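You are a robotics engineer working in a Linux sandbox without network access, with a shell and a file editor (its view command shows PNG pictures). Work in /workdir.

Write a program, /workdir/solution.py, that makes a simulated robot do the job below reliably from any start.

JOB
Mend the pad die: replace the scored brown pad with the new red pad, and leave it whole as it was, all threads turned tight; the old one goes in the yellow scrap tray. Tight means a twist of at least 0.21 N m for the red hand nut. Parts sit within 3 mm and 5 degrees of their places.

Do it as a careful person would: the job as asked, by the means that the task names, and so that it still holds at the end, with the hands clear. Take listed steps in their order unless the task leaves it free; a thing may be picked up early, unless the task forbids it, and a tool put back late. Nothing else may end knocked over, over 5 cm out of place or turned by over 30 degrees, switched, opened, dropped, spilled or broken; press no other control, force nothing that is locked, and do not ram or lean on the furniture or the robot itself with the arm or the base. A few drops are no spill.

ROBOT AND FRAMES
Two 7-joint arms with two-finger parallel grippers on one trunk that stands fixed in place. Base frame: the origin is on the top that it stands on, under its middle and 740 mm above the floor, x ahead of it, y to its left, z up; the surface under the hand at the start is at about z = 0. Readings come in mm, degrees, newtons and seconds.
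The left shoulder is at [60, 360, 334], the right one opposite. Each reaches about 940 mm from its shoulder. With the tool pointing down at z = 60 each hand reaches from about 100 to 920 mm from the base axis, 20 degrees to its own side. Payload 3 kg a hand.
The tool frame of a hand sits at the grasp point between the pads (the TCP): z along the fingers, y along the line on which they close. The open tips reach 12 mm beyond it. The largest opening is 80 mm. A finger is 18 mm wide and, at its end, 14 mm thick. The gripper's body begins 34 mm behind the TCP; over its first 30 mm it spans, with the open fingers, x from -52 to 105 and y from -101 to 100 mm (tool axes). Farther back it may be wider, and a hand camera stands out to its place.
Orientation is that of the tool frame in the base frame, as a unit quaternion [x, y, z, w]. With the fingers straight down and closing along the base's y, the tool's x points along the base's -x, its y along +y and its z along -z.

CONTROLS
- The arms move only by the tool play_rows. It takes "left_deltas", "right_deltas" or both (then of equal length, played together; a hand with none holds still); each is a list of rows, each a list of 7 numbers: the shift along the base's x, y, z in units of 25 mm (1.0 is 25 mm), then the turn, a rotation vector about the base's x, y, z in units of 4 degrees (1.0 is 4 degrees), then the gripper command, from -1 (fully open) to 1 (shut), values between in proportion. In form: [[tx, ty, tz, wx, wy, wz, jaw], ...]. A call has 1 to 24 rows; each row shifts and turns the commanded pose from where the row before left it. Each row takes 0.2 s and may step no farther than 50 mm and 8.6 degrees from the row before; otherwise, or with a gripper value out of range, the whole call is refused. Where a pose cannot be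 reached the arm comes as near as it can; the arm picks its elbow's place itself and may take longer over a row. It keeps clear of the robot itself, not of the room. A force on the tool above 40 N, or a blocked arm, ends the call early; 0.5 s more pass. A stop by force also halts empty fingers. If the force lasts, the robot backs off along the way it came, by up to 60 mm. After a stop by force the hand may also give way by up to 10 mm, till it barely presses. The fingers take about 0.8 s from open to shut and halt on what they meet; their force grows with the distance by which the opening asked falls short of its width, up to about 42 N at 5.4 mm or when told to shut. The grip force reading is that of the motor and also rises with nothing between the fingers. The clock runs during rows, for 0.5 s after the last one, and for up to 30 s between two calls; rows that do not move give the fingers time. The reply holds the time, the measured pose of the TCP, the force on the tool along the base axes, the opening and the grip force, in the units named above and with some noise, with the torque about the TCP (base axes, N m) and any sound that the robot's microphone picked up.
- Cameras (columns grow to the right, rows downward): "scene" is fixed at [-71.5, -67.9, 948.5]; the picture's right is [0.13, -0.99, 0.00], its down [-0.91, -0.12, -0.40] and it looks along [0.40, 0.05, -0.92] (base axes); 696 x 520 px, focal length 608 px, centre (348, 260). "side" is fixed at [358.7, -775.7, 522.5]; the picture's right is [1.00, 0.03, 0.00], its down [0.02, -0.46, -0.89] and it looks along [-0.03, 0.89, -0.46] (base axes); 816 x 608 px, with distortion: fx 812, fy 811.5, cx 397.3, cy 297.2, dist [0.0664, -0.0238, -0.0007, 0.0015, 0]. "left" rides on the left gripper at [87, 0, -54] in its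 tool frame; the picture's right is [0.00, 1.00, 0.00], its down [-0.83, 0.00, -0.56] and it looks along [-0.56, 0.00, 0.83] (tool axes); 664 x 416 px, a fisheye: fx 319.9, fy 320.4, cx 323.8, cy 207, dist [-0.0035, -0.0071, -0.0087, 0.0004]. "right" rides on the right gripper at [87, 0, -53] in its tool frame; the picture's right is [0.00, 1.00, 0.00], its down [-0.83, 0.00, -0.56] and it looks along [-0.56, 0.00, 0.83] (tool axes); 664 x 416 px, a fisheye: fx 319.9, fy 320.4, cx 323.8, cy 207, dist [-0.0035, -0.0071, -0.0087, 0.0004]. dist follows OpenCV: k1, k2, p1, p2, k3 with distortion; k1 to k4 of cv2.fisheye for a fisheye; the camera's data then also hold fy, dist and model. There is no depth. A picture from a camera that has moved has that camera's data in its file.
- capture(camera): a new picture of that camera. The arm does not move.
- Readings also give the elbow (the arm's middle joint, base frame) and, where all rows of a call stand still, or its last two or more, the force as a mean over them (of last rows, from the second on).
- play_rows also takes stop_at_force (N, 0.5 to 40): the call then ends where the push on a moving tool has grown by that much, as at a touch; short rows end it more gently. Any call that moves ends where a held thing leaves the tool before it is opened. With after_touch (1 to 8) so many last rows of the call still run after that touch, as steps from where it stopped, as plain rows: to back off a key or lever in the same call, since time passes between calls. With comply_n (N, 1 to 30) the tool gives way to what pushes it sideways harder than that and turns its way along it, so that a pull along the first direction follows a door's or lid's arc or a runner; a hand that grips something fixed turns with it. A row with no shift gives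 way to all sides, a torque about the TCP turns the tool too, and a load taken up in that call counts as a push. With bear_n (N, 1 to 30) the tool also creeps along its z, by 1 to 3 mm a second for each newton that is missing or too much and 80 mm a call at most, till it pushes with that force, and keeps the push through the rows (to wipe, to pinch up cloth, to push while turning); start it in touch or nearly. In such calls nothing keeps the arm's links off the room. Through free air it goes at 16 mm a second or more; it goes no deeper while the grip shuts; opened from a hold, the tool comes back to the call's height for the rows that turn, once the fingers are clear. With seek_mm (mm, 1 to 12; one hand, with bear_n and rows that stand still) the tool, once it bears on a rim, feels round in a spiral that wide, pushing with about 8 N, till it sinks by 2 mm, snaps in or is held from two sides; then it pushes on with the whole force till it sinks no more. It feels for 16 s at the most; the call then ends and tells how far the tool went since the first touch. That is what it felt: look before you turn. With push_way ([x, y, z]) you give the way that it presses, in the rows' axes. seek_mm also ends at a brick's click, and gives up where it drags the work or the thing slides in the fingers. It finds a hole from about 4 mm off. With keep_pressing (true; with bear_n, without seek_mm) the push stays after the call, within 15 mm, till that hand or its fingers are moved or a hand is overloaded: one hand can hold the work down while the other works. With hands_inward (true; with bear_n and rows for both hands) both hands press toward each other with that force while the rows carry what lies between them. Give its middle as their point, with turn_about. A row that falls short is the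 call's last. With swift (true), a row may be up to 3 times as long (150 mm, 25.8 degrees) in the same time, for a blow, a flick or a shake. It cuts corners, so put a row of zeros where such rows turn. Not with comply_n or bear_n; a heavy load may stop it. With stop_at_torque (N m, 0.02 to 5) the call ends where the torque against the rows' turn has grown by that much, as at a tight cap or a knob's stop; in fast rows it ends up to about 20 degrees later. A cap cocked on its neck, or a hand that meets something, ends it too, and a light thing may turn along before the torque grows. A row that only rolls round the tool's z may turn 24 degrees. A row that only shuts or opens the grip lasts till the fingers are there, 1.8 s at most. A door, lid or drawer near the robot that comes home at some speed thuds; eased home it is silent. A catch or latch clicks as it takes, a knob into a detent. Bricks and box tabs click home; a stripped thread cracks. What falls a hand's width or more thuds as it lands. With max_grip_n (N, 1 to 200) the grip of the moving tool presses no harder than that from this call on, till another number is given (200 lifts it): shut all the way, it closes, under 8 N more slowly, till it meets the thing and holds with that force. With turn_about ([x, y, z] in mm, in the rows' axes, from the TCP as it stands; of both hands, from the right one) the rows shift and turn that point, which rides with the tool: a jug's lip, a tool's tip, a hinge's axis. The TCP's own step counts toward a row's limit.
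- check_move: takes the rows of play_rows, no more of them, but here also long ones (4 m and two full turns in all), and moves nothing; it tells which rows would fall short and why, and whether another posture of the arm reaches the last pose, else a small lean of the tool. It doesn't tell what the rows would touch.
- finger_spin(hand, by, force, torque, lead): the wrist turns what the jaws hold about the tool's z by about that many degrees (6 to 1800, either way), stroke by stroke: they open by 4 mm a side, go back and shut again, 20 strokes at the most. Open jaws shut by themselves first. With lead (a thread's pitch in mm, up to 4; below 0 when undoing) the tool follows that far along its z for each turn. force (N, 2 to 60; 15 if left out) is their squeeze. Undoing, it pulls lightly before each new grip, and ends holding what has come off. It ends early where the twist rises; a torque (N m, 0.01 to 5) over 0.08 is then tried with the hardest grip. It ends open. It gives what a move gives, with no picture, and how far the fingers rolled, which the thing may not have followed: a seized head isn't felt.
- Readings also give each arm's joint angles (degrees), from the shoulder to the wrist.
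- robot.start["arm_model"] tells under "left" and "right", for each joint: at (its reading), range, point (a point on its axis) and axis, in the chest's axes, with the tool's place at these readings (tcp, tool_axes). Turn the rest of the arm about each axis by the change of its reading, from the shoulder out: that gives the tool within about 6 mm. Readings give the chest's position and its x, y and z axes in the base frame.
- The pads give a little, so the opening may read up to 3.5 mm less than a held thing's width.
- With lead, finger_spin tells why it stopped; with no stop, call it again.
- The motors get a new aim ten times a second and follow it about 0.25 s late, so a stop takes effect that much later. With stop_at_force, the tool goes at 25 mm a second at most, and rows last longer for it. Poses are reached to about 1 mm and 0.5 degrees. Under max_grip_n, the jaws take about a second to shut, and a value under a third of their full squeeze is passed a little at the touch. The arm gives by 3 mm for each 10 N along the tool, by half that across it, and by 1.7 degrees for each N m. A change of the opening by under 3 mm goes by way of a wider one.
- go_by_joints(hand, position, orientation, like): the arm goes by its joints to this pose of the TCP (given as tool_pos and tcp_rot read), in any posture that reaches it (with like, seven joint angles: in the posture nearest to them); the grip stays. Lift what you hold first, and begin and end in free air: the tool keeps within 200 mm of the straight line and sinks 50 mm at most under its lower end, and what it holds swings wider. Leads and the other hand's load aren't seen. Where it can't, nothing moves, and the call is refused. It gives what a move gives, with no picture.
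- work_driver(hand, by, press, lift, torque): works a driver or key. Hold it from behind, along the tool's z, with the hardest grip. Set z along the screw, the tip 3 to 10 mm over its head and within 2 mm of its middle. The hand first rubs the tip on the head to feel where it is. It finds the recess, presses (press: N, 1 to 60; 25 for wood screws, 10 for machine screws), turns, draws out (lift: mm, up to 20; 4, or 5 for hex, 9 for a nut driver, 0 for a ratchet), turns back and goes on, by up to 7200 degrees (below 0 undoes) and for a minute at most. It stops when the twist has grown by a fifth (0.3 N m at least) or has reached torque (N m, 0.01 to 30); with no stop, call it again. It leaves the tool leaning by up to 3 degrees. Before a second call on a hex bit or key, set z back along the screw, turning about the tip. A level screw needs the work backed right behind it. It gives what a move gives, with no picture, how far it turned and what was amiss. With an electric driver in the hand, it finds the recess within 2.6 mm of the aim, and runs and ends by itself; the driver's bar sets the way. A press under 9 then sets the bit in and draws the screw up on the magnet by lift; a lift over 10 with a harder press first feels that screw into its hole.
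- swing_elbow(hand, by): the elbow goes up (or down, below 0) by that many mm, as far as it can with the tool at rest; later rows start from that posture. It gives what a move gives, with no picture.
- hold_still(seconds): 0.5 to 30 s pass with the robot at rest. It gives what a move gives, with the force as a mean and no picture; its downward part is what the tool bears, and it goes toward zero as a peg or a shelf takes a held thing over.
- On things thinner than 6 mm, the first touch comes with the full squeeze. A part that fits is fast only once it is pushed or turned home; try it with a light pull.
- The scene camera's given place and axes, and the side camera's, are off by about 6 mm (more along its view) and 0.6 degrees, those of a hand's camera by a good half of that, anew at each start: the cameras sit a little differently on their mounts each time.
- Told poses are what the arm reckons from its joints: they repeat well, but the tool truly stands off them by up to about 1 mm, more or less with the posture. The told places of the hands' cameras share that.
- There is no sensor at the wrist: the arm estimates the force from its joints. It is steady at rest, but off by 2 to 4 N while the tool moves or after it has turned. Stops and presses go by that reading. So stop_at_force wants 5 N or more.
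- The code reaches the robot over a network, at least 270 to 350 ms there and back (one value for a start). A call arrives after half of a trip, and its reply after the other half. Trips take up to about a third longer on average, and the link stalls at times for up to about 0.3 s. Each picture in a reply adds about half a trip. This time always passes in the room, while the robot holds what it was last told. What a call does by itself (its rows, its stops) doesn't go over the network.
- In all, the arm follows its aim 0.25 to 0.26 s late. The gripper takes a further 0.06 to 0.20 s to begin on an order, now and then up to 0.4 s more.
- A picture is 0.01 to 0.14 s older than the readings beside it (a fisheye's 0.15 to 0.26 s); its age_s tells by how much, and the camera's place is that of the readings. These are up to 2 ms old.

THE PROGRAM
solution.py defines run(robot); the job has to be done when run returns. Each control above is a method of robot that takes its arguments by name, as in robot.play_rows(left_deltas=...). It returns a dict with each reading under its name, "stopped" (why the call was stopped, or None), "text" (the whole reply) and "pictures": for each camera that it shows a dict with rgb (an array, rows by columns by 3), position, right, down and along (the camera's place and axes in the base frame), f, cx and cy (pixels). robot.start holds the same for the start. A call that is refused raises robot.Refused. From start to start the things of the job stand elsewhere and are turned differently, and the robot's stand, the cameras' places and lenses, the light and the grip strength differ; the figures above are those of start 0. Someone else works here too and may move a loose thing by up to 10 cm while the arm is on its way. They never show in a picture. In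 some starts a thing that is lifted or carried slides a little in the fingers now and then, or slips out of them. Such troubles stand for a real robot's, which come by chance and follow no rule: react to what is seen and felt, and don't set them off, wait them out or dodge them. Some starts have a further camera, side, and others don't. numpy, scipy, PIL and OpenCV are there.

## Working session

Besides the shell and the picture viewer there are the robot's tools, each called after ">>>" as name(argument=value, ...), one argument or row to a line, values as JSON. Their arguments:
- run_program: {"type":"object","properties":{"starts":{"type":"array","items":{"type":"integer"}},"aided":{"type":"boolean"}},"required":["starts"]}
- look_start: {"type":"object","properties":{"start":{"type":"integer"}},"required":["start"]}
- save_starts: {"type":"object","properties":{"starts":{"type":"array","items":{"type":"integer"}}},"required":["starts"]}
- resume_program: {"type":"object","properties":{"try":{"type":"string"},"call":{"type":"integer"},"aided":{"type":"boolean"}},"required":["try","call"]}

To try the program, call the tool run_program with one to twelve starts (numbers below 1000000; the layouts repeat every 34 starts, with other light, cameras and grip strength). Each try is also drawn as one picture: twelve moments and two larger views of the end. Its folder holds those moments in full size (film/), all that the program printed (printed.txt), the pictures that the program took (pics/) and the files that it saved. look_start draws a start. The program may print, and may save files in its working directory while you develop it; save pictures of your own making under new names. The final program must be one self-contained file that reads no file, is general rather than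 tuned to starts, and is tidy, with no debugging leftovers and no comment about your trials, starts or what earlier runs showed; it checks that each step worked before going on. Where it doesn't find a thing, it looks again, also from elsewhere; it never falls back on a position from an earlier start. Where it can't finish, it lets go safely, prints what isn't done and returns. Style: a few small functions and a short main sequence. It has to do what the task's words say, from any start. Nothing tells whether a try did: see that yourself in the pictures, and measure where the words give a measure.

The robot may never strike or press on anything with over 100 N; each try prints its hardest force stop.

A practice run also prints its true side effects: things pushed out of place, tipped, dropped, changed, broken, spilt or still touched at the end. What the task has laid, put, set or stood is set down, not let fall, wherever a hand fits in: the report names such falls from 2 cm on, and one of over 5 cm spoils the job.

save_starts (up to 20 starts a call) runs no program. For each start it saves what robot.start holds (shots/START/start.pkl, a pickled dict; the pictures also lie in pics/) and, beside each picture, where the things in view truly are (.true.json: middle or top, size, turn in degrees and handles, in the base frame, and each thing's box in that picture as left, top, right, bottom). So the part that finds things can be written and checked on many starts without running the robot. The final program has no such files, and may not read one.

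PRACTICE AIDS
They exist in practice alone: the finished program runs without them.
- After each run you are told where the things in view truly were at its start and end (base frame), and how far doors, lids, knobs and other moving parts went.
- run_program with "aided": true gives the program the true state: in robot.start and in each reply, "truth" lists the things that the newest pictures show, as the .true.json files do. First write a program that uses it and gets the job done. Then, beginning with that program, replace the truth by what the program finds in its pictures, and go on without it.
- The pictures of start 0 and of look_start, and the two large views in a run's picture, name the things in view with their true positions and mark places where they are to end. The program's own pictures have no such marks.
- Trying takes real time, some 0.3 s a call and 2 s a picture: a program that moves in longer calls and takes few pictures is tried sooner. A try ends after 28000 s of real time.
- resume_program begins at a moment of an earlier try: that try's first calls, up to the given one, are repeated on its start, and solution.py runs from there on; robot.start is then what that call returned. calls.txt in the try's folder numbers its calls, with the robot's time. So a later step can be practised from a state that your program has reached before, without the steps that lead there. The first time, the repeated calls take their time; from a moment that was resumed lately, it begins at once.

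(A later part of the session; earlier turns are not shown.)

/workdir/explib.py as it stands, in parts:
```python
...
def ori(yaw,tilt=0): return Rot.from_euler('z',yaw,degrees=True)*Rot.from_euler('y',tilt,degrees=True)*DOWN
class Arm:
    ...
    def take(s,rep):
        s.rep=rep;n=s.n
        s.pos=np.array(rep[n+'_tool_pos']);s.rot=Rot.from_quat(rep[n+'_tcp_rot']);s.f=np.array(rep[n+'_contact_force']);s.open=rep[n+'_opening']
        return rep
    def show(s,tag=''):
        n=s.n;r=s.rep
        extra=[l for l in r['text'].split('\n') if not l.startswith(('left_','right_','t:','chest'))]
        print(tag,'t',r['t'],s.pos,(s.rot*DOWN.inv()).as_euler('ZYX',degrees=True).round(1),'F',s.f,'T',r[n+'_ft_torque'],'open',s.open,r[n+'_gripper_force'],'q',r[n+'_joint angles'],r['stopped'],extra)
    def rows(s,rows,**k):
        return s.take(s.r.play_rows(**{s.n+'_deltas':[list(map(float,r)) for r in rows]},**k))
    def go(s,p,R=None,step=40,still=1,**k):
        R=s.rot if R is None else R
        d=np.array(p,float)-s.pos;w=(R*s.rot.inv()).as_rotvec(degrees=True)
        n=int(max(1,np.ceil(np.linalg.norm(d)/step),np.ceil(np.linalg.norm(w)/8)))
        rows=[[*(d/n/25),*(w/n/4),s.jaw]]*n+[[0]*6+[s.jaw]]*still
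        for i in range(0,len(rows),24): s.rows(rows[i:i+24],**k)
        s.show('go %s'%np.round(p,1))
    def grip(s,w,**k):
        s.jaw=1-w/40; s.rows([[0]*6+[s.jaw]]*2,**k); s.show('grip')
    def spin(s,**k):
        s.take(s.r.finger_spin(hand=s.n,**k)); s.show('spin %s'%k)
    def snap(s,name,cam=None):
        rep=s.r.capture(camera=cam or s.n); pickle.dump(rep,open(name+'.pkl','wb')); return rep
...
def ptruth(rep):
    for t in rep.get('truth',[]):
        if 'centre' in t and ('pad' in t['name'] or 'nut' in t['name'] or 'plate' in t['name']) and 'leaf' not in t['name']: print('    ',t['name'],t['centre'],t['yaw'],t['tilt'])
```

View /workdir/pics/a.png

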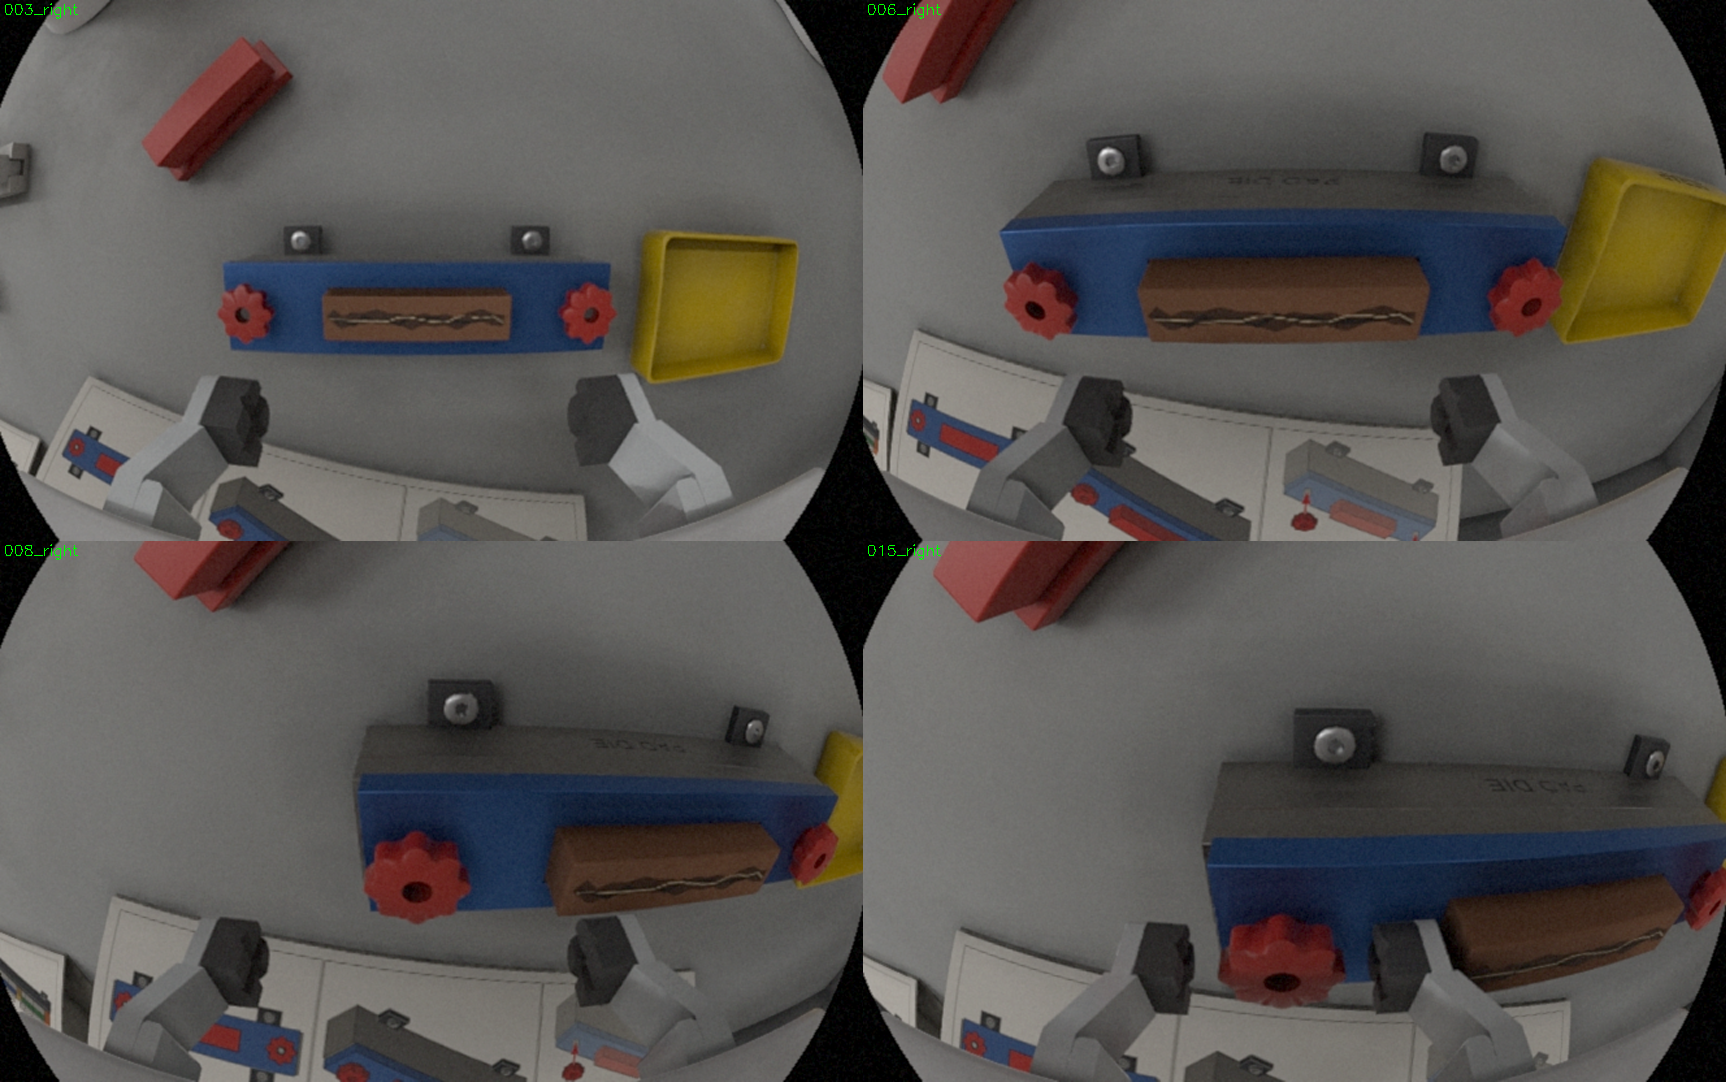

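```bash
cd /workdir; sed -i "s/if not l.startswith(('left_','right_','t:','chest'))/if not l.startswith(('left_','right_','t:','chest','right joints','left joints'))/" explib.py; cat explib.py > solution.py; cat >> solution.py <<'EOF'
def run(robot):
    a=Arm(robot,'right'); a.jaw=1-45/40
    a.spin(by=-1800,force=20,lead=-1.25); ptruth(a.snap('v1'))
    if a.open>35:
        a.spin(by=-1800,force=20,lead=-1.25); ptruth(a.snap('v2'))
    a.jaw=1
    a.go(a.pos+[0,0,25],step=5); ptruth(a.snap('v3'))
    a.snap('v4','side')
EOF
```

```text
(no output)
```

>>> resume_program(
  try="003_start0",
  call=18,
  aided=true,
)

```text
start 0: the program ran to its end; ended at 194 s after 7 calls; force stops 0; side effects: none; picture: runs/004_start0/film.png
truly, at the start (base frame, mm): new red pad middle [239.0, -186.0, 20.0], turned -50.0 degrees; keeper plate middle [355.0, -60.0, 47.0], turned -90.0 degrees; red hand nut middle [355.0, 26.0, 59.0], turned -90.0 degrees; red hand nut middle [355.0, -146.0, 59.0], turned -90.0 degrees; scored brown pad middle [355.0, -60.0, 48.0], turned -90.0 degrees; yellow scrap tray top [365.0, 165.0, 4.0], turned -90.0 degrees; pad die leaflet middle [572.0, -153.0, 133.0], turned -103.0 degrees; yellow scrap tray middle [365.0, 165.0, 15.0], turned -90.0 degrees; blue banded die middle [250.0, -430.0, 32.0], turned -90.0 degrees; green banded die middle [250.0, -506.0, 32.0], turned -90.0 degrees
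truly, at the end (base frame, mm): new red pad middle [239.0, -186.0, 20.0], turned -50.0 degrees; keeper plate middle [355.0, -60.0, 47.0], turned -90.0 degrees; red hand nut middle [355.0, 26.0, 59.0], turned -90.0 degrees; red hand nut middle [355.0, -146.0, 66.0], turned 169.0 degrees; scored brown pad middle [355.0, -60.0, 48.0], turned -90.0 degrees; yellow scrap tray top [365.0, 165.0, 4.0], turned -90.0 degrees; pad die leaflet middle [572.0, -153.0, 133.0], turned -103.0 degrees; blue banded die middle [250.0, -430.0, 32.0], turned -90.0 degrees; yellow scrap tray middle [365.0, 165.0, 15.0], turned -90.0 degrees
spin {'by': -1800, 'force': 20, 'lead': -1.25} t 126.7 [ 355.3 -145.8   71.3] [-89.4  -0.2   0.6] F [ 3.1  1.2 -4. ] T [-0.39, 0.37, 0.09] open 45.4 0.0 q [-35.8, 18.2, 59.9, 157.7, -53.5, 20.3, -196.1] None ['fingers rolled: -810.0', 'strokes: 6']
     new red pad [239.0, -186.0, 20.0] -50.0 0
     keeper plate [355.0, -60.0, 47.0] -90.0 0
     red hand nut [355.0, 26.0, 59.0] -90.0 0
     red hand nut [355.0, -146.0, 64.0] -180.0 0
     scored brown pad [355.0, -60.0, 48.0] -90.0 0
spin {'by': -1800, 'force': 20, 'lead': -1.25} t 190.1 [ 355.2 -145.8   74.1] [-88.4   0.3   0.7] F [ 1.5  0.8 -4.8] T [-0.47, 0.21, 0.0] open 45.4 0.0 q [-35.8, 16.9, 60.0, 158.4, -51.0, 18.9, -199.3] None ['fingers rolled: -720.0', 'strokes: 5']
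     new red pad [239.0, -186.0, 20.0] -50.0 0
     keeper plate [355.0, -60.0, 47.0] -90.0 0
     red hand nut [355.0, 26.0, 59.0] -90.0 0
     red hand nut [355.0, -146.0, 66.0] 180.0 0
     scored brown pad [355.0, -60.0, 48.0] -90.0 0
go [ 355.2 -145.8   99.1] t 192.5 [ 354.9 -145.8   94.6] [-88.4   0.3   0.7] F [ 0.8  1.6 -3.6] T [-0.51, 0.27, 0.12] open 0.0 32.0 q [-52.8, 18.1, 77.6, 159.3, -49.4, 23.5, -200.9] stopped in row 6 (right hand): the held thing left the tool; the commanded pose is now the measured one ['stopped in row 6 (right hand): the held thing left the tool; the commanded pose is now the measured one']
     new red pad [239.0, -186.0, 20.0] -50.0 0
     keeper plate [355.0, -60.0, 47.0] -90.0 0
     red hand nut [355.0, 26.0, 59.0] -90.0 0
     red hand nut [355.0, -146.0, 66.0] 169.0 0
     scored brown pad [355.0, -60.0, 48.0] -90.0 0
```

```bash
cd /workdir; cat runs/004_start0/calls.txt | tail -8; cat explib.py > solution.py; cat >> solution.py <<'EOF'
def run(robot):
    a=Arm(robot,'right'); a.jaw=1-45/40
    for i in range(3):
      if a.open>35:
        a.spin(by=-1800,force=20,lead=-1.25); ptruth(a.snap('v1%d'%i))
    a.jaw=1
    a.go(a.pos+[0,0,25],step=5); ptruth(a.snap('v3'))
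    a.snap('v4','side')
EOF
```

```text
18 60.9 s capture
19 126.7 s finger_spin
20 127.0 s capture
21 190.1 s finger_spin
22 190.4 s capture
23 192.5 s play_rows
24 192.8 s capture
25 193.3 s capture
```

>>> resume_program(
  try="004_start0",
  call=22,
  aided=true,
)

```text
start 0: the program ran to its end; ended at 213 s after 5 calls; force stops 0; side effects: pd nut1 is still touched; picture: runs/005_start0/film.png
truly, at the start (base frame, mm): new red pad middle [239.0, -186.0, 20.0], turned -50.0 degrees; keeper plate middle [355.0, -60.0, 47.0], turned -90.0 degrees; red hand nut middle [355.0, 26.0, 59.0], turned -90.0 degrees; red hand nut middle [355.0, -146.0, 59.0], turned -90.0 degrees; scored brown pad middle [355.0, -60.0, 48.0], turned -90.0 degrees; yellow scrap tray top [365.0, 165.0, 4.0], turned -90.0 degrees; pad die leaflet middle [572.0, -153.0, 133.0], turned -103.0 degrees; yellow scrap tray middle [365.0, 165.0, 15.0], turned -90.0 degrees; blue banded die middle [250.0, -430.0, 32.0], turned -90.0 degrees; green banded die middle [250.0, -506.0, 32.0], turned -90.0 degrees
truly, at the end (base frame, mm): new red pad middle [239.0, -186.0, 20.0], turned -50.0 degrees; keeper plate middle [355.0, -60.0, 47.0], turned -90.0 degrees; red hand nut middle [355.0, 26.0, 59.0], turned -90.0 degrees; red hand nut middle [355.0, -145.0, 98.0], turned 0.0 degrees; scored brown pad middle [355.0, -60.0, 48.0], turned -90.0 degrees; yellow scrap tray top [365.0, 165.0, 4.0], turned -90.0 degrees; pad die leaflet middle [572.0, -153.0, 133.0], turned -103.0 degrees; blue banded die middle [250.0, -430.0, 32.0], turned -90.0 degrees; yellow scrap tray middle [365.0, 165.0, 15.0], turned -90.0 degrees; green banded die middle [250.0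, -506.0, 32.0], turned -90.0 degrees
spin {'by': -1800, 'force': 20, 'lead': -1.25} t 209.1 [ 355.4 -146.2   79.6] [-88.1   0.5   0.7] F [ 1.5  0.9 -5.3] T [-0.45, 0.33, 0.09] open 29.3 19.8 q [-44.0, 19.9, 67.4, 158.1, -55.2, 22.2, -197.0] it has come off its thread and is still held ['fingers rolled: -180.0', 'strokes: 2', 'stopped: it has come off its thread and is still held']
     new red pad [239.0, -186.0, 20.0] -50.0 0
     keeper plate [355.0, -60.0, 47.0] -90.0 0
     red hand nut [355.0, 26.0, 59.0] -90.0 0
     red hand nut [355.0, -146.0, 72.0] 0.0 1
     scored brown pad [355.0, -60.0, 48.0] -90.0 0
go [ 355.4 -146.2  104.6] t 211.6 [ 355.4 -146.1  105.2] [-88.1   0.5   0.7] F [ 0.9  1.7 -4.3] T [-0.44, 0.16, -0.01] open 29.0 41.2 q [-60.6, 25.5, 84.3, 158.5, -56.9, 30.5, -196.4] None []
     new red pad [239.0, -186.0, 20.0] -50.0 0
     keeper plate [355.0, -60.0, 47.0] -90.0 0
     red hand nut [355.0, 26.0, 59.0] -90.0 0
     red hand nut [355.0, -145.0, 98.0] 0.0 1
     scored brown pad [355.0, -60.0, 48.0] -90.0 0
```

```bash
cd /workdir; cat explib.py > solution.py; cat >> solution.py <<'EOF'
def run(robot):
    a=Arm(robot,'right'); a.jaw=1
    a.go([355,-146,105],ori(0)); ptruth(a.snap('n1'))
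    a.go([250,-60,105],ori(0))
    a.go([250,-60,25],ori(0)); a.snap('n2')
    a.go([250,-60,10],ori(0),step=1.5,stop_at_force=6); 
    a.grip(45); a.go([250,-60,50],ori(0)); ptruth(a.snap('n3'))
    a.go([250,-60,100],ori(0)); a.snap('n4')
    a.go([355,26,100],ori(0)); a.grip(40)
    a.go([355,26,100],ori(-45))
    a.go([355,26,66],ori(-45),step=10)
    a.go([355,26,66],ori(-45),step=10)
    for k in range(13):
        a.jaw=1
        a.rows([[0]*6+[1]]+[[0,0,0.625/8/25,0,0,22.5/4,1]]*8,max_grip_n=25); a.show('stroke %d'%k)
        if k>=10:
            a.rows([[0,0,1/25,0,0,0,1]]*3+[[0]*6+[1]]*2); a.show('pull'); ptruth(a.rep)
            a.rows([[0,0,-1/25,0,0,0,1]]*3)
        if k==12: break
        a.jaw=0
        a.rows([[0]*6+[0]]+[[0,0,0,0,0,-22.5/4,0]]*8); a.show('back')
    a.go(a.pos+[0,0,30],step=5); ptruth(a.rep)
    a.go([250,0,105],ori(0))
    a.go([250,0,25],ori(0))
    a.go([250,0,10],ori(0),step=1.5,stop_at_force=6); 
    a.grip(45); a.go([250,0,110],ori(0)); ptruth(a.snap('n5'))
    a.grip(80)
    a.go([355,-60,110],ori(0)); a.snap('p1')
    a.go([355,-60,55],ori(90),step=5)
    a.grip(0,max_grip_n=200); a.snap('p2')
    a.go([355,-60,100],ori(90),step=5); ptruth(a.snap('p3')); a.snap('p3s','side')
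EOF
sed -i 's/    a.go(\[355,-60,55\],ori(90),step=5)/    a.go([355,-60,110],ori(90));a.go([355,-60,55],ori(90),step=8)/' solution.py
```

```text
(no output)
```

>>> resume_program(
  try="005_start0",
  call=27,
  aided=true,
)

```text
start 0: the program ran to its end; ended at 383 s after 71 calls; force stops 2, the hardest at 56 N; side effects: none; picture: runs/006_start0/film.png
truly, at the start (base frame, mm): new red pad middle [239.0, -186.0, 20.0], turned -50.0 degrees; keeper plate middle [355.0, -60.0, 47.0], turned -90.0 degrees; red hand nut middle [355.0, 26.0, 59.0], turned -90.0 degrees; red hand nut middle [355.0, -146.0, 59.0], turned -90.0 degrees; scored brown pad middle [355.0, -60.0, 48.0], turned -90.0 degrees; yellow scrap tray top [365.0, 165.0, 4.0], turned -90.0 degrees; pad die leaflet middle [572.0, -153.0, 133.0], turned -103.0 degrees; yellow scrap tray middle [365.0, 165.0, 15.0], turned -90.0 degrees; blue banded die middle [250.0, -430.0, 32.0], turned -90.0 degrees; green banded die middle [250.0, -506.0, 32.0], turned -90.0 degrees
truly, at the end (base frame, mm): new red pad middle [239.0, -186.0, 20.0], turned -50.0 degrees; keeper plate middle [355.0, -60.0, 47.0], turned -90.0 degrees; red hand nut middle [355.0, 26.0, 59.0], turned -90.0 degrees; red hand nut middle [-3.0, -55.0, 15.0], turned -16.0 degrees; scored brown pad middle [355.0, -60.0, 48.0], turned -90.0 degrees; yellow scrap tray top [365.0, 165.0, 4.0], turned -90.0 degrees; yellow scrap tray middle [365.0, 165.0, 15.0], turned -90.0 degrees; pad die leaflet middle [572.0, -153.0, 133.0], turned -103.0 degrees; blue banded die middle [250.0, -430.0, 32.0], turned -90.0 degrees
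can: row 1 (row 1: joint 7 at its end (1 is at the shoulder); short by 18.0 mm and 8.0 degrees)', 'stops so far: 2, the hardest at 56 N']
     new red pad [239.0, -186.0, 20.0] -50.0 0
     keeper plate [355.0, -60.0, 47.0] -90.0 0
     red hand nut [355.0, 26.0, 59.0] -90.0 0
     red hand nut [-3.0, -55.0, 15.0] -16.0 90
     scored brown pad [355.0, -60.0, 48.0] -90.0 0
grip t 374.9 [335.3  -8.5  92. ] [-36.   -5.3  13.5] F [-0.8  0.8 -0.6] T [-0.12, 0.02, 0.0] open 80.0 0.1 q [-29.2, 41.0, 71.3, 146.2, -90.1, 37.9, -209.3] None ['stops so far: 2, the hardest at 56 N']
go [355 -60 110] t 375.9 [335.3  -8.4  92. ] [-36.   -5.3  13.5] F [-0.9  0.9 -0.5] T [-0.14, 0.03, -0.01] open 80.0 0.1 q [-29.2, 41.0, 71.3, 146.2, -90.1, 37.9, -209.3] None ['right hand out of reach, approached as far as the arm can: row 1 (row 1: joint 7 at its end (1 is at the shoulder); short by 12.0 mm and 8.0 degrees)', 'stops so far: 2, the hardest at 56 N']
go [355 -60 110] t 377.4 [335.3  -8.5  92. ] [-36.   -5.3  13.5] F [-1.1  0.9 -0.5] T [-0.09, 0.01, -0.06] open 80.0 0.0 q [-29.2, 41.0, 71.3, 146.2, -90.1, 37.9, -209.3] None ['right hand out of reach, approached as far as the arm can: row 1 (row 1: joint 7 at its end (1 is at the shoulder); short by 4.0 mm and 8.0 degrees)', 'stops so far: 2, the hardest at 56 N']
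go [355 -60  55] t 378.5 [335.3  -8.5  92. ] [-36.   -5.3  13.5] F [-1.1  0.7 -0.4] T [-0.08, -0.01, -0.05] open 80.0 0.0 q [-29.2, 41.0, 71.3, 146.2, -90.1, 37.9, -209.3] None ['right hand out of reach, approached as far as the arm can: row 1 (row 1: joint 7 at its end (1 is at the shoulder); short by 4.0 mm and 8.0 degrees)', 'stops so far: 2, the hardest at 56 N']
grip t 380.3 [335.3  -8.5  91.9] [-36.   -5.3  13.5] F [-1.   0.5 -0.3] T [-0.06, 0.02, -0.02] open 0.0 32.2 q [-29.2, 41.0, 71.3, 146.2, -90.1, 37.9, -209.3] None ['stops so far: 2, the hardest at 56 N']
go [355 -60 100] t 381.8 [335.3  -8.4  91.9] [-36.   -5.3  13.5] F [-0.8  0.9 -0.5] T [-0.06, 0.04, -0.02] open 0.0 32.3 q [-29.2, 41.0, 71.3, 146.2, -90.1, 37.9, -209.3] None ['right hand out of reach, approached as far as the arm can: row 1 (row 1: joint 7 at its end (1 is at the shoulder); short by 3.0 mm and 8.0 degrees)', 'stops so far: 2, the hardest at 56 N']
     new red pad [239.0, -186.0, 20.0] -50.0 0
     keeper plate [355.0, -60.0, 47.0] -90.0 0
     red hand nut [355.0, 26.0, 59.0] -90.0 0
     red hand nut [-3.0, -55.0, 15.0] -16.0 90
     scored brown pad [355.0, -60.0, 48.0] -90.0 0
```

```bash
cd /workdir; grep -v "^     " runs/006_start0/printed.txt | head -5 | cut -c1-400
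```

```text
go [ 355 -146  105] t 214.5 [ 356.3 -145.8  105.4] [-62.3   0.3   0.7] F [ 1.3  0.1 -2.1] T [-0.3, 0.31, 0.14] open 29.0 40.0 q [-65.4, 73.5, 85.7, 155.2, -87.3, 72.6, -208.9] None ['right hand out of reach, approached as far as the arm can: row 4 (row 4: joint 7 at its end (1 is at the shoulder); short by 1.0 mm and 4.0 degrees)']
go [250 -60 105] t 216.0 [ 355.8 -144.7  106.4] [-61.8  -0.2   1. ] F [ 0.6  0.3 -3.3] T [-0.21, 0.15, 0.1] open 29.0 40.7 q [-65.3, 75.9, 86.0, 155.2, -88.7, 75.2, -208.8] None ['right hand out of reach, approached as far as the arm can: row 1 (row 1: joint 7 at its end (1 is at the shoulder); short by 16.0 mm and 7.0 degrees)']
go [250 -60  25] t 217.0 [ 355.1 -143.6  106. ] [-62.    0.    0.9] F [ 1.7  1.1 -3. ] T [-0.27, 0.3, 0.08] open 29.0 40.7 q [-65.1, 76.0, 85.9, 155.2, -88.6, 75.1, -208.5] None ['right hand out of reach, approached as far as the arm can: row 1 (row 1: joint 7 at its end (1 is at the shoulder); short by 19.0 mm and 7.0 degrees)']
go [250 -60  10] t 233.2 [ 342.9 -103.8   85.8] [-50.4  -2.9   6.4] F [ 0.1  1.3 -1.1] T [-0.09, 0.02, -0.01] open 29.0 41.0 q [-51.6, 50.7, 79.1, 154.4, -88.5, 49.8, -208.8] None []
grip t 234.8 [ 342.9 -103.8   85.8] [-50.4  -2.9   6.4] F [ 0.2  1.7 -1.2] T [-0.18, 0.0, -0.02] open 45.0 0.1 q [-51.6, 50.7, 79.1, 154.4, -88.5, 49.8, -208.8] None []
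```

```bash
cd /workdir; python - <<'EOF'
s=open('explib.py').read()
s=s.replace("""        return s.take(s.r.play_rows(**{s.n+'_deltas':[list(map(float,r)) for r in rows]},**k))""","""        rep=s.take(s.r.play_rows(**{s.n+'_deltas':[list(map(float,r)) for r in rows]},**k))
        if 'out of reach' in rep['text']: s.show('ABORT'); raise RuntimeError('reach')
        return rep""")
open('explib.py','w').write(s)
EOF
cat explib.py > solution.py; cat >> solution.py <<'EOF'
def undo(a,y):
    a.grip(40)
    a.go([355,y,100],ori(0))
    a.go([355,y,66],ori(0),step=10)
    a.go([355,y,66],ori(0),step=10)
    for k in range(13):
        a.jaw=1
        a.rows([[0]*6+[1]]+[[0,0,0.625/8/25,0,0,22.5/4,1]]*(8 if k<12 else 2),max_grip_n=25); a.show('stroke %d'%k)
        if k>=10:
            a.rows([[0,0,1/25,0,0,0,1]]*3+[[0]*6+[1]]*2); a.show('pull'); ptruth(a.rep)
            if k==12: break
            a.rows([[0,0,-1/25,0,0,0,1]]*3)
        a.jaw=0
        a.rows([[0]*6+[0]]+[[0,0,0,0,0,-22.5/4,0]]*8); a.show('back')
    a.go(a.pos+[0,0,20],step=5); ptruth(a.rep)
def run(robot):
    a=Arm(robot,'right')
    a.go([355,-200,305],ori(0))
    a.go([355,-60,130],ori(0)); a.snap('c0')
    a.go([355,-60,130],ori(90)); a.snap('c1')
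    a.go([355,-60,130],ori(179)); a.snap('c2')
    a.go([355,-60,130],ori(90))
    for y,py in ((-146,-60),(26,0)):
        undo(a,y); a.snap('h%d'%py)
        a.go([250,py,100],ori(0))
        a.go([250,py,25],ori(0))
        a.go([250,py,10],ori(0),step=1.5,stop_at_force=6); 
        a.grip(45); a.go([250,py,60],ori(0)); ptruth(a.snap('n%d'%py))
        a.go([250,py,110],ori(0))
    a.grip(80)
    a.go([355,-60,130],ori(0)); a.snap('p0')
    a.go([355,-60,110],ori(90)); a.snap('p1')
    a.go([355,-60,55],ori(90),step=8)
    a.grip(0,max_grip_n=200); a.snap('p2')
    a.go([355,-60,100],ori(90),step=5); ptruth(a.snap('p3')); a.snap('p3s','side')
    a.go([360,-290,100],ori(20)); a.go([360,-290,25],ori(20))
    a.go([360,-290,8],ori(20),step=1.5,stop_at_force=6)
    a.grip(70); a.go([360,-290,110],ori(20)); ptruth(a.snap('p4'))
    a.go([355,-60,110],ori(0)); a.snap('o0')
    a.go([355,-60,110],ori(90)); a.snap('o1')
    a.go([355,-60,60],ori(90),step=8)
    a.grip(0); a.snap('o2')
    a.go([355,-60,105],ori(90),step=5); ptruth(a.snap('o3'))
    a.go([365,165,105],ori(90));a.snap('o4');a.go([365,165,48],ori(90),step=10)
    a.go([365,165,30],ori(90),step=1.5,stop_at_force=6)
    a.grip(45); a.go([365,165,110],ori(90)); ptruth(a.snap('o5'))
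    a.grip(80)
    a.go([355,-60,110],ori(90)); a.snap('e0')
    a.go([355,-60,110],ori(0)); a.snap('e1')
    a.go([385,-60,110],ori(0,30)); a.snap('e2')
    a.go([355,-146,80],ori(0)); a.snap('e3'); a.snap('e4','side')
EOF
```

```text
(no output)
```

>>> run_program(
  starts=[0],
  aided=true,
)

```text
start 0: the program crashed; ended at 282 s after 126 calls; force stops 0; side effects: none; picture: runs/007_start0/film.png
truly, at the start (base frame, mm): new red pad middle [239.0, -186.0, 20.0], turned -50.0 degrees; keeper plate middle [355.0, -60.0, 47.0], turned -90.0 degrees; red hand nut middle [355.0, 26.0, 59.0], turned -90.0 degrees; red hand nut middle [355.0, -146.0, 59.0], turned -90.0 degrees; scored brown pad middle [355.0, -60.0, 48.0], turned -90.0 degrees; yellow scrap tray top [365.0, 165.0, 4.0], turned -90.0 degrees; pad die leaflet middle [572.0, -153.0, 133.0], turned -103.0 degrees; yellow scrap tray middle [365.0, 165.0, 15.0], turned -90.0 degrees; blue banded die middle [250.0, -430.0, 32.0], turned -90.0 degrees; green banded die middle [250.0, -506.0, 32.0], turned -90.0 degrees
truly, at the end (base frame, mm): new red pad middle [239.0, -186.0, 20.0], turned -50.0 degrees; keeper plate middle [360.0, -291.0, 5.0], turned -160.0 degrees; red hand nut middle [249.0, 0.0, 7.0], turned -93.0 degrees; red hand nut middle [250.0, -60.0, 7.0], turned -91.0 degrees; scored brown pad middle [366.0, 165.0, 24.0], turned -90.0 degrees; yellow scrap tray top [365.0, 165.0, 4.0], turned -90.0 degrees; yellow scrap tray middle [365.0, 165.0, 15.0], turned -90.0 degrees; pad die leaflet middle [584.0, -153.0, 133.0], turned -100.0 degrees
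 105] t 270.3 [354.7 -59.5 105.2] [90.   0.  -0.2] F [ 1.1  1.  -6.3] T [-0.16, 0.21, -0.14] open 21.8 42.1 q [-54.9, -26.1, 108.5, 148.8, 50.2, 32.7, -79.8] None []
     new red pad [239.0, -186.0, 20.0] -50.0 0
     keeper plate [360.0, -291.0, 5.0] -160.0 0
     red hand nut [249.0, 0.0, 7.0] -93.0 0
     red hand nut [250.0, -60.0, 7.0] -91.0 0
     scored brown pad [355.0, -60.0, 93.0] -90.0 0
go [365 165 105] t 272.9 [364.5 164.9 104.8] [90.   0.  -0.2] F [-0.6 -0.7 -5.2] T [0.06, 0.21, -0.14] open 21.8 41.7 q [-69.1, -46.4, 125.3, 111.5, 50.4, 50.0, -61.2] None []
go [365 165  48] t 275.6 [365.3 165.1  47.9] [90.  -0.3  0. ] F [ 0.8  0.7 -3.6] T [-0.14, 0.08, -0.15] open 21.8 42.1 q [-73.3, -51.8, 131.0, 109.6, 55.9, 46.0, -64.2] None []
go [365 165  30] t 278.9 [366.3 165.3  35.9] [90.   0.1 -0.1] F [ 0.6 -1.5 -0.7] T [0.02, 0.2, 0.0] open 21.8 41.4 q [-74.1, -53.4, 131.8, 108.6, 56.5, 45.8, -64.2] stopped in row 12 (right hand): the force on the tool changed by as much as was asked; the commanded pose now lies on the row's line, as far along as the tool got ["stopped in row 12 (right hand): the force on the tool changed by as much as was asked; the commanded pose now lies on the row's line, as far along as the tool got"]
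grip t 280.3 [366.2 165.3  35.9] [90.   0.1 -0.1] F [-0.3 -1.1 -1.1] T [-0.02, 0.13, 0.01] open 44.8 0.0 q [-74.0, -53.4, 131.8, 108.6, 56.5, 45.8, -64.2] None []
ABORT t 281.5 [364.3 164.7  97.4] [90.  0.  0.] F [ 0.6  0.  -2.8] T [-0.14, 0.17, 0.08] open 44.8 0.1 q [-69.4, -47.4, 125.7, 111.2, 51.4, 49.8, -61.7] None ['right hand out of reach, approached as far as the arm can: row 2 (row 2: the arm would meet the other arm; short by 12.0 mm and 0.0 degrees)']
Traceback (most recent call last):
  File "solution.py", line 82, in run
    a.grip(45); a.go([365,165,110],ori(90)); ptruth(a.snap('o5'))
                ~~~~^^^^^^^^^^^^^^^^^^^^^^^
  File "solution.py", line 25, in go
    for i in range(0,len(rows),24): s.rows(rows[i:i+24],**k)
                                    ~~~~~~^^^^^^^^^^^^^^^^^^
  File "solution.py", line 18, in rows
    if 'out of reach' in rep['text']: s.show('ABORT'); raise RuntimeError('reach')
                                                       ^^^^^^^^^^^^^^^^^^^^^^^^^^^
RuntimeError: reach
```

```bash
cd /workdir; grep -v -e "^     new" -e "^     keep" -e "^     scor" runs/007_start0/printed.txt | sed 's/stopped in row.*/STOP/; s/None \[\]//' | cut -c1-200 | awk 'NR<14 || (NR>27 && NR<52) || NR>88'
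```

```text
go [ 355 -200  305] t 1.9 [ 354.3 -200.2  304.4] [ 0.  -0.1  0. ] F [ 0.4 -0.9 -0.4] T [-0.01, 0.1, 0.14] open 80.0 0.0 q [14.4, -38.3, 13.7, 157.7, 9.7, 60.1, 20.5] 
go [355 -60 130] t 4.1 [354.5 -60.  130. ] [0. 0. 0.] F [ 0.9 -0.3  2.1] T [-0.02, -0.01, 0.06] open 80.0 0.0 q [14.4, 2.0, 30.7, 152.7, -2.4, 25.7, 47.2] 
go [355 -60 130] t 8.0 [355.3 -59.9 130. ] [89.8  0.1  0.2] F [ 1.2  1.9 -4.7] T [-0.44, 0.3, 0.13] open 80.0 0.0 q [11.7, 2.2, 33.3, 152.4, -2.6, 26.1, -42.5] 
go [355 -60 130] t 11.8 [355.3 -60.  129.7] [179.2  -0.   -0.3] F [ 1.9  1.6 -5.3] T [-0.47, 0.28, 0.09] open 80.0 0.1 q [8.8, 2.2, 36.1, 152.7, -2.4, 25.2, -132.1] 
go [355 -60 130] t 15.7 [354.9 -59.4 130.2] [89.8  0.1  0.1] F [ 2.   0.7 -4.6] T [-0.25, 0.27, 0.11] open 80.0 0.1 q [12.9, 2.1, 32.2, 152.5, -2.7, 25.9, -42.4] 
grip t 17.3 [354.9 -59.4 130.2] [89.8  0.1  0.1] F [ 2.1  0.6 -4. ] T [-0.31, 0.27, 0.14] open 40.0 0.1 q [12.9, 2.1, 32.2, 152.4, -2.7, 25.9, -42.5] 
go [ 355 -146  100] t 20.7 [ 355.2 -146.3  100.3] [-0.1 -0.3  0.2] F [1.4 2.1 0.2] T [-0.21, 0.05, 0.05] open 40.0 0.0 q [10.0, 0.3, 25.8, 162.7, -0.1, 16.7, 36.0] 
go [ 355 -146   66] t 22.6 [ 354.8 -146.3   66. ] [-0.   0.2 -0.3] F [0.8 0.7 0.5] T [-0.01, 0.0, 0.08] open 40.0 0.0 q [12.2, 8.7, 19.9, 161.0, -15.8, 11.5, 47.3] 
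go [ 355 -146   66] t 23.8 [ 355.5 -145.6   66.1] [0.  0.2 0.2] F [-0.1 -0.9  0.5] T [0.02, -0.03, 0.05] open 40.0 0.1 q [11.4, 8.8, 20.6, 161.1, -14.6, 11.1, 46.1] 
stroke 0 t 27.0 [ 355.2 -146.    67.1] [-1.795e+02  2.000e-01  1.000e-01] F [ 1.1  0.9 -4.7] T [-0.43, 0.3, 0.05] open 29.3 22.5 q [-27.3, 15.8, 52.2, 158.3, -47.6, 17.1, -110.4] 
back t 29.9 [ 355.7 -146.1   67.2] [-0.1  0.   0.3] F [-0.1  0.7  0.4] T [-0.18, -0.06, 0.09] open 40.2 0.0 q [11.9, 8.5, 20.2, 161.3, -14.1, 11.0, 45.9] 
stroke 1 t 32.9 [ 355.4 -145.9   67.6] [-1.794e+02  1.000e-01  2.000e-01] F [ 2.   1.7 -5.4] T [-0.65, 0.32, 0.08] open 29.3 24.2 q [-27.2, 15.6, 52.4, 158.3, -46.7, 17.3, -111.0] 
back t 35.7 [ 355.5 -145.5   67.1] [-0.1  0.2  0.1] F [-0.1  0.4  0.1] T [-0.12, -0.13, 0.08] open 40.2 0.0 q [11.9, 8.5, 20.4, 161.1, -14.0, 11.3, 46.0] 
stroke 9 t 83.8 [ 355.3 -146.1   73.4] [-1.794e+02  1.000e-01  1.000e-01] F [ 2.3  0.3 -4.7] T [-0.5, 0.31, 0.08] open 29.2 24.7 q [-27.3, 13.1, 53.7, 159.3, -40.3, 16.6, -115.8] 
back t 86.8 [ 355.6 -145.7   73.6] [-0.1  0.   0.3] F [ 0.9  1.9 -0.4] T [-0.26, 0.03, 0.12] open 40.2 0.0 q [10.2, 6.9, 22.7, 161.7, -11.5, 12.0, 44.0] 
stroke 10 t 90.0 [ 355.2 -146.    74. ] [-179.7    0.2    0.3] F [ 3.2  2.  -5.8] T [-0.46, 0.42, 0.03] open 29.2 23.4 q [-26.6, 12.6, 53.3, 159.5, -39.4, 16.5, -116.1] 
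pull t 91.8 [ 355.  -146.    74.6] [-1.799e+02  1.000e-01  3.000e-01] F [  4.9   4.3 -13.1] T [-0.47, 0.33, 0.09] open 29.3 23.3 q [-26.9, 12.4, 53.7, 159.5, -38.8, 16.6, -116.3] 
     red hand nut [355.0, 26.0, 59.0] -90.0 0
     red hand nut [355.0, -146.0, 66.0] 89.0 0
back t 96.5 [ 355.5 -145.9   74.6] [-0.1  0.1  0.3] F [ 0.7 -0.4 -0.3] T [-0.04, 0.05, 0.14] open 40.3 0.1 q [9.9, 6.7, 23.1, 161.7, -11.0, 12.3, 43.7] 
stroke 11 t 99.9 [ 355.1 -146.    75. ] [-179.4    0.2    0.2] F [ 2.5  1.4 -6.1] T [-0.61, 0.38, 0.12] open 29.3 22.9 q [-26.2, 12.1, 53.2, 159.7, -37.9, 16.2, -117.5] 
pull t 101.7 [ 355.  -146.    75.7] [-1.797e+02  1.000e-01  2.000e-01] F [  6.    3.4 -20. ] T [-0.45, 0.46, 0.03] open 29.3 23.6 q [-26.5, 11.8, 53.6, 159.8, -37.3, 16.3, -117.7] 
     red hand nut [355.0, 26.0, 59.0] -90.0 0
     red hand nut [355.0, -146.0, 67.0] -91.0 0
back t 106.3 [ 355.4 -145.5   75.5] [-0.3  0.   0.2] F [ 0.4 -0.5 -0.3] T [0.03, 0.14, 0.04] open 40.3 0.0 q [10.3, 6.5, 22.8, 161.6, -10.8, 12.6, 43.8] 
stroke 12 t 108.2 [ 355.4 -145.9   75.5] [45.4  0.2  0.1] F [ 0.3  1.  -1.5] T [-0.23, 0.1, 0.07] open 29.3 22.7 q [3.0, 7.0, 29.2, 161.3, -14.6, 13.3, 0.8] 
pull t 110.0 [ 355.5 -145.9   78.8] [45.3  0.2  0.1] F [ 0.   1.6 -4. ] T [-0.3, -0.05, 0.14] open 29.3 23.2 q [2.5, 6.1, 30.1, 161.5, -12.8, 13.7, -0.3] 
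     red hand nut [355.0, 26.0, 59.0] -90.0 0
     red hand nut [355.0, -146.0, 70.0] -46.0 0
go [ 355.5 -145.9   98.8] t 111.8 [ 355.5 -145.9   98.7] [45.2  0.2  0.1] F [ 0.8  0.6 -3.7] T [-0.31, 0.13, 0.09] open 29.3 23.0 q [1.2, 0.9, 34.3, 162.3, -1.4, 17.3, -8.4] 
     red hand nut [355.0, 26.0, 59.0] -90.0 0
     red hand nut [355.0, -146.0, 90.0] -46.0 0
go [250 -60 100] t 114.5 [249.6 -60.3  99.3] [ 0.2 -0.2  0.2] F [0.8 0.4 0.4] T [-0.07, 0.02, 0.11] open 29.3 22.7 q [12.0, -1.1, 46.4, 164.4, 2.6, 16.1, 55.7] 
go [250 -60  25] t 116.0 [250.7 -59.8  25.8] [-0.2 -0.  -0.3] F [0.6 1.  1.6] T [-0.15, 0.06, 0.06] open 29.3 23.0 q [29.6, 18.8, 16.7, 157.2, -48.7, 7.3, 94.1] 
go [250 -60  10] t 118.7 [249.9 -59.8  15.6] [-0.2  0.1  0.2] F [ 1.1  0.9 -0.7] T [-0.08, -0.01, 0.08] open 29.3 23.3 q [33.4, 21.0, 12.2, 156.2, -52.7, 5.2, 97.6] STOP
grip t 120.3 [249.9 -59.8  15.6] [-0.2  0.1  0.2] F [ 0.7  0.8 -0.7] T [-0.03, -0.03, 0.08] open 45.4 0.0 q [33.4, 21.0, 12.2, 156.2, -52.7, 5.3, 97.6] 
go [250 -60  60] t 121.7 [249.5 -60.5  60.1] [ 0.3 -0.1 -0.3] F [ 0.4  0.6 -3.2] T [-0.03, -0.02, -0.04] open 45.4 0.0 q [17.3, 10.9, 32.4, 161.3, -32.5, 11.4, 80.8] 
stroke 12 t 212.3 [355.1  26.2  75.5] [45.3  0.1  0. ] F [ 0.8  0.6 -4.6] T [-0.32, 0.15, -0.04] open 29.3 22.7 q [2.4, 27.7, 45.2, 136.9, -42.0, 29.6, 36.9] 
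pull t 214.1 [355.   26.1  78.7] [45.1  0.1 -0.1] F [ 1.6  0.2 -4. ] T [-0.16, 0.2, -0.07] open 29.3 23.0 q [2.0, 27.2, 45.7, 137.1, -41.3, 29.7, 36.6] 
     red hand nut [355.0, 26.0, 70.0] -47.0 0
     red hand nut [250.0, -60.0, 7.0] -91.0 0
go [355.   26.1  98.7] t 216.0 [355.2  25.4  98.4] [45.1  0.1 -0.1] F [ 0.9  1.3 -4.9] T [-0.33, 0.16, -0.08] open 29.3 23.1 q [-1.2, 24.2, 49.6, 138.0, -37.1, 31.2, 33.6] 
     red hand nut [355.0, 26.0, 90.0] -47.0 0
     red hand nut [250.0, -60.0, 7.0] -91.0 0
go [250   0 100] t 218.7 [250.8   0.4 100.5] [ 0.2 -0.1 -0. ] F [ 2.1  1.3 -2.1] T [-0.23, 0.14, -0.04] open 29.3 23.1 q [6.7, 9.4, 51.2, 154.1, -21.0, 21.1, 77.0] 
go [250   0  25] t 220.1 [249.6   0.7  25.1] [-0.2 -0.2  0.1] F [ 0.3  0.9 -1.3] T [-0.16, -0.1, 0.03] open 29.3 23.2 q [24.4, 24.8, 27.7, 148.3, -50.9, 14.6, 100.1] 
go [250   0  10] t 222.6 [248.8  -0.3  15.7] [-0.2 -0.2  0.1] F [-0.2  0.   0.1] T [0.09, 0.04, 0.0] open 29.3 23.0 q [26.5, 26.3, 25.2, 147.5, -53.5, 13.7, 102.2] STOP
grip t 224.0 [249.   -0.3  15.7] [-0.2  0.3 -0. ] F [ 0.  -0.7 -0.2] T [0.06, 0.08, 0.05] open 45.4 0.0 q [25.6, 26.5, 25.9, 147.5, -52.5, 13.9, 101.1] 
go [250   0  60] t 225.4 [ 2.509e+02 -2.000e-01  5.980e+01] [-0.2 -0.1  0.1] F [-0.9 -1.5 -2. ] T [0.17, 0.04, -0.16] open 45.4 0.0 q [16.5, 18.4, 37.5, 151.4, -39.8, 17.6, 91.1] 
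     red hand nut [249.0, 0.0, 7.0] -93.0 0
     red hand nut [250.0, -60.0, 7.0] -91.0 0
go [250   0 110] t 227.3 [249.2  -0.3 109.9] [ 0.3 -0.1 -0. ] F [ 0.7 -0.7 -1.3] T [0.07, 0.08, 0.01] open 45.4 0.0 q [2.1, 6.9, 57.0, 154.8, -15.9, 22.1, 73.3] 
grip t 228.9 [ 2.492e+02 -2.000e-01  1.098e+02] [ 0.3 -0.1 -0. ] F [ 0.1 -1.5 -1.2] T [0.11, 0.01, -0.03] open 80.0 0.0 q [2.1, 7.0, 57.0, 154.7, -15.9, 22.1, 73.4] 
go [355 -60 130] t 230.7 [355.7 -60.2 130.5] [0.  0.1 0.2] F [-0.6  0.6 -1.9] T [-0.09, 0.07, 0.05] open 80.0 0.0 q [-9.9, 2.9, 54.3, 152.5, -5.1, 25.8, 48.9] 
go [355 -60 110] t 234.6 [354.6 -59.9 110.4] [89.9 -0.  -0.2] F [ 0.8  0.2 -4.4] T [-0.31, 0.29, -0.02] open 80.0 0.1 q [-21.6, 12.6, 62.2, 151.4, -27.6, 25.0, -24.5] 
go [355 -60  55] t 237.4 [355.1 -59.7  54.6] [89.8  0.1 -0.2] F [ 0.4  1.  -4. ] T [-0.39, 0.31, 0.0] open 80.0 0.0 q [-4.9, 23.0, 41.5, 147.8, -47.4, 20.8, -10.0] 
grip t 239.6 [355.1 -59.9  54.6] [90.2  0.  -0.2] F [ 0.3  0.8 -3.2] T [-0.09, 0.23, 0.13] open 47.6 42.4 q [-4.9, 23.0, 41.5, 147.8, -47.5, 20.8, -10.3] 
go [355 -60 100] t 243.1 [354.7 -60.2  99.9] [89.8  0.2  0.2] F [ 1.2  1.5 -6.8] T [-0.45, 0.28, 0.01] open 47.6 41.7 q [-17.4, 14.7, 57.2, 150.8, -30.9, 24.5, -22.3] 
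     red hand nut [249.0, 0.0, 7.0] -93.0 0
     red hand nut [250.0, -60.0, 7.0] -91.0 0
go [ 360 -290  100] t 247.0 [ 360.4 -289.3   99.6] [20.  -0.1 -0.1] F [ 0.1  1.  -4.5] T [-0.21, 0.16, 0.13] open 47.6 42.4 q [-35.4, -10.6, 58.2, 170.9, 31.8, 17.1, -28.2] 
go [ 360 -290   25] t 249.4 [ 359.6 -289.4   25.3] [20.  0.  0.] F [-0.6 -0.4 -2.5] T [-0.1, 0.02, 0.11] open 47.6 42.0 q [-85.0, -36.1, 121.3, 159.4, 90.3, 30.2, -68.5] 
go [ 360 -290    8] t 252.7 [ 359.7 -290.6   12.5] [20.   0.1 -0.1] F [ 0.2 -0.7 -1.4] T [0.13, 0.1, -0.07] open 47.6 41.3 q [-87.5, -39.1, 124.3, 157.9, 93.9, 31.4, -70.9] STOP
grip t 254.3 [ 359.7 -290.7   12.5] [20.   0.1 -0.1] F [ 0.8 -1.2 -1.5] T [0.23, 0.06, -0.23] open 69.6 0.1 q [-87.5, -39.1, 124.3, 158.0, 94.0, 31.4, -71.0] 
go [ 360 -290  110] t 255.9 [ 360.2 -289.9  109.9] [20.  -0.1  0.1] F [ 0.4 -0.8 -3.4] T [0.16, 0.09, -0.07] open 69.6 0.0 q [-52.0, -32.0, 82.6, 167.1, 64.3, 35.7, -49.9] 
     red hand nut [249.0, 0.0, 7.0] -93.0 0
     red hand nut [250.0, -60.0, 7.0] -91.0 0
go [355 -60 110] t 258.5 [354.7 -60.5 109.6] [-0.2 -0.  -0.2] F [-0.7 -3.2 -1.1] T [0.47, -0.06, -0.02] open 69.6 0.1 q [-47.2, -41.8, 101.2, 146.9, 65.2, 46.0, 1.4] 
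go [355 -60 110] t 262.3 [354.8 -60.4 109.6] [90.3  0.1  0.2] F [ 1.3  0.2 -3.5] T [-0.15, 0.25, -0.1] open 69.6 0.0 q [-53.5, -26.0, 106.6, 148.9, 49.5, 33.6, -79.8] 
go [355 -60  60] t 265.2 [355.  -59.7  60.3] [89.7  0.1  0.2] F [ 0.3  0.6 -2.6] T [-0.12, 0.22, -0.12] open 69.6 0.1 q [-67.1, -31.4, 123.0, 146.0, 60.9, 30.2, -86.9] 
grip t 267.0 [355.  -59.7  60.2] [89.7  0.1  0.2] F [ 0.5  0.5 -2.8] T [-0.05, 0.23, -0.1] open 21.8 41.4 q [-67.2, -31.4, 123.0, 146.1, 61.0, 30.1, -87.0] 
go [355 -60 105] t 270.3 [354.7 -59.5 105.2] [90.   0.  -0.2] F [ 1.1  1.  -6.3] T [-0.16, 0.21, -0.14] open 21.8 42.1 q [-54.9, -26.1, 108.5, 148.8, 50.2, 32.7, -79.8] 
     red hand nut [249.0, 0.0, 7.0] -93.0 0
     red hand nut [250.0, -60.0, 7.0] -91.0 0
go [365 165 105] t 272.9 [364.5 164.9 104.8] [90.   0.  -0.2] F [-0.6 -0.7 -5.2] T [0.06, 0.21, -0.14] open 21.8 41.7 q [-69.1, -46.4, 125.3, 111.5, 50.4, 50.0, -61.2] 
go [365 165  48] t 275.6 [365.3 165.1  47.9] [90.  -0.3  0. ] F [ 0.8  0.7 -3.6] T [-0.14, 0.08, -0.15] open 21.8 42.1 q [-73.3, -51.8, 131.0, 109.6, 55.9, 46.0, -64.2] 
go [365 165  30] t 278.9 [366.3 165.3  35.9] [90.   0.1 -0.1] F [ 0.6 -1.5 -0.7] T [0.02, 0.2, 0.0] open 21.8 41.4 q [-74.1, -53.4, 131.8, 108.6, 56.5, 45.8, -64.2] STOP
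grip t 280.3 [366.2 165.3  35.9] [90.   0.1 -0.1] F [-0.3 -1.1 -1.1] T [-0.02, 0.13, 0.01] open 44.8 0.0 q [-74.0, -53.4, 131.8, 108.6, 56.5, 45.8, -64.2] 
ABORT t 281.5 [364.3 164.7  97.4] [90.  0.  0.] F [ 0.6  0.  -2.8] T [-0.14, 0.17, 0.08] open 44.8 0.1 q [-69.4, -47.4, 125.7, 111.2, 51.4, 49.8, -61.7] None ['right hand out of reach, approached as f
Traceback (most recent call last):
  File "solution.py", line 82, in run
    a.grip(45); a.go([365,165,110],ori(90)); ptruth(a.snap('o5'))
                ~~~~^^^^^^^^^^^^^^^^^^^^^^^
  File "solution.py", line 25, in go
    for i in range(0,len(rows),24): s.rows(rows[i:i+24],**k)
                                    ~~~~~~^^^^^^^^^^^^^^^^^^
  File "solution.py", line 18, in rows
    if 'out of reach' in rep['text']: s.show('ABORT'); raise RuntimeError('reach')
                                                       ^^^^^^^^^^^^^^^^^^^^^^^^^^^
RuntimeError: reach
```

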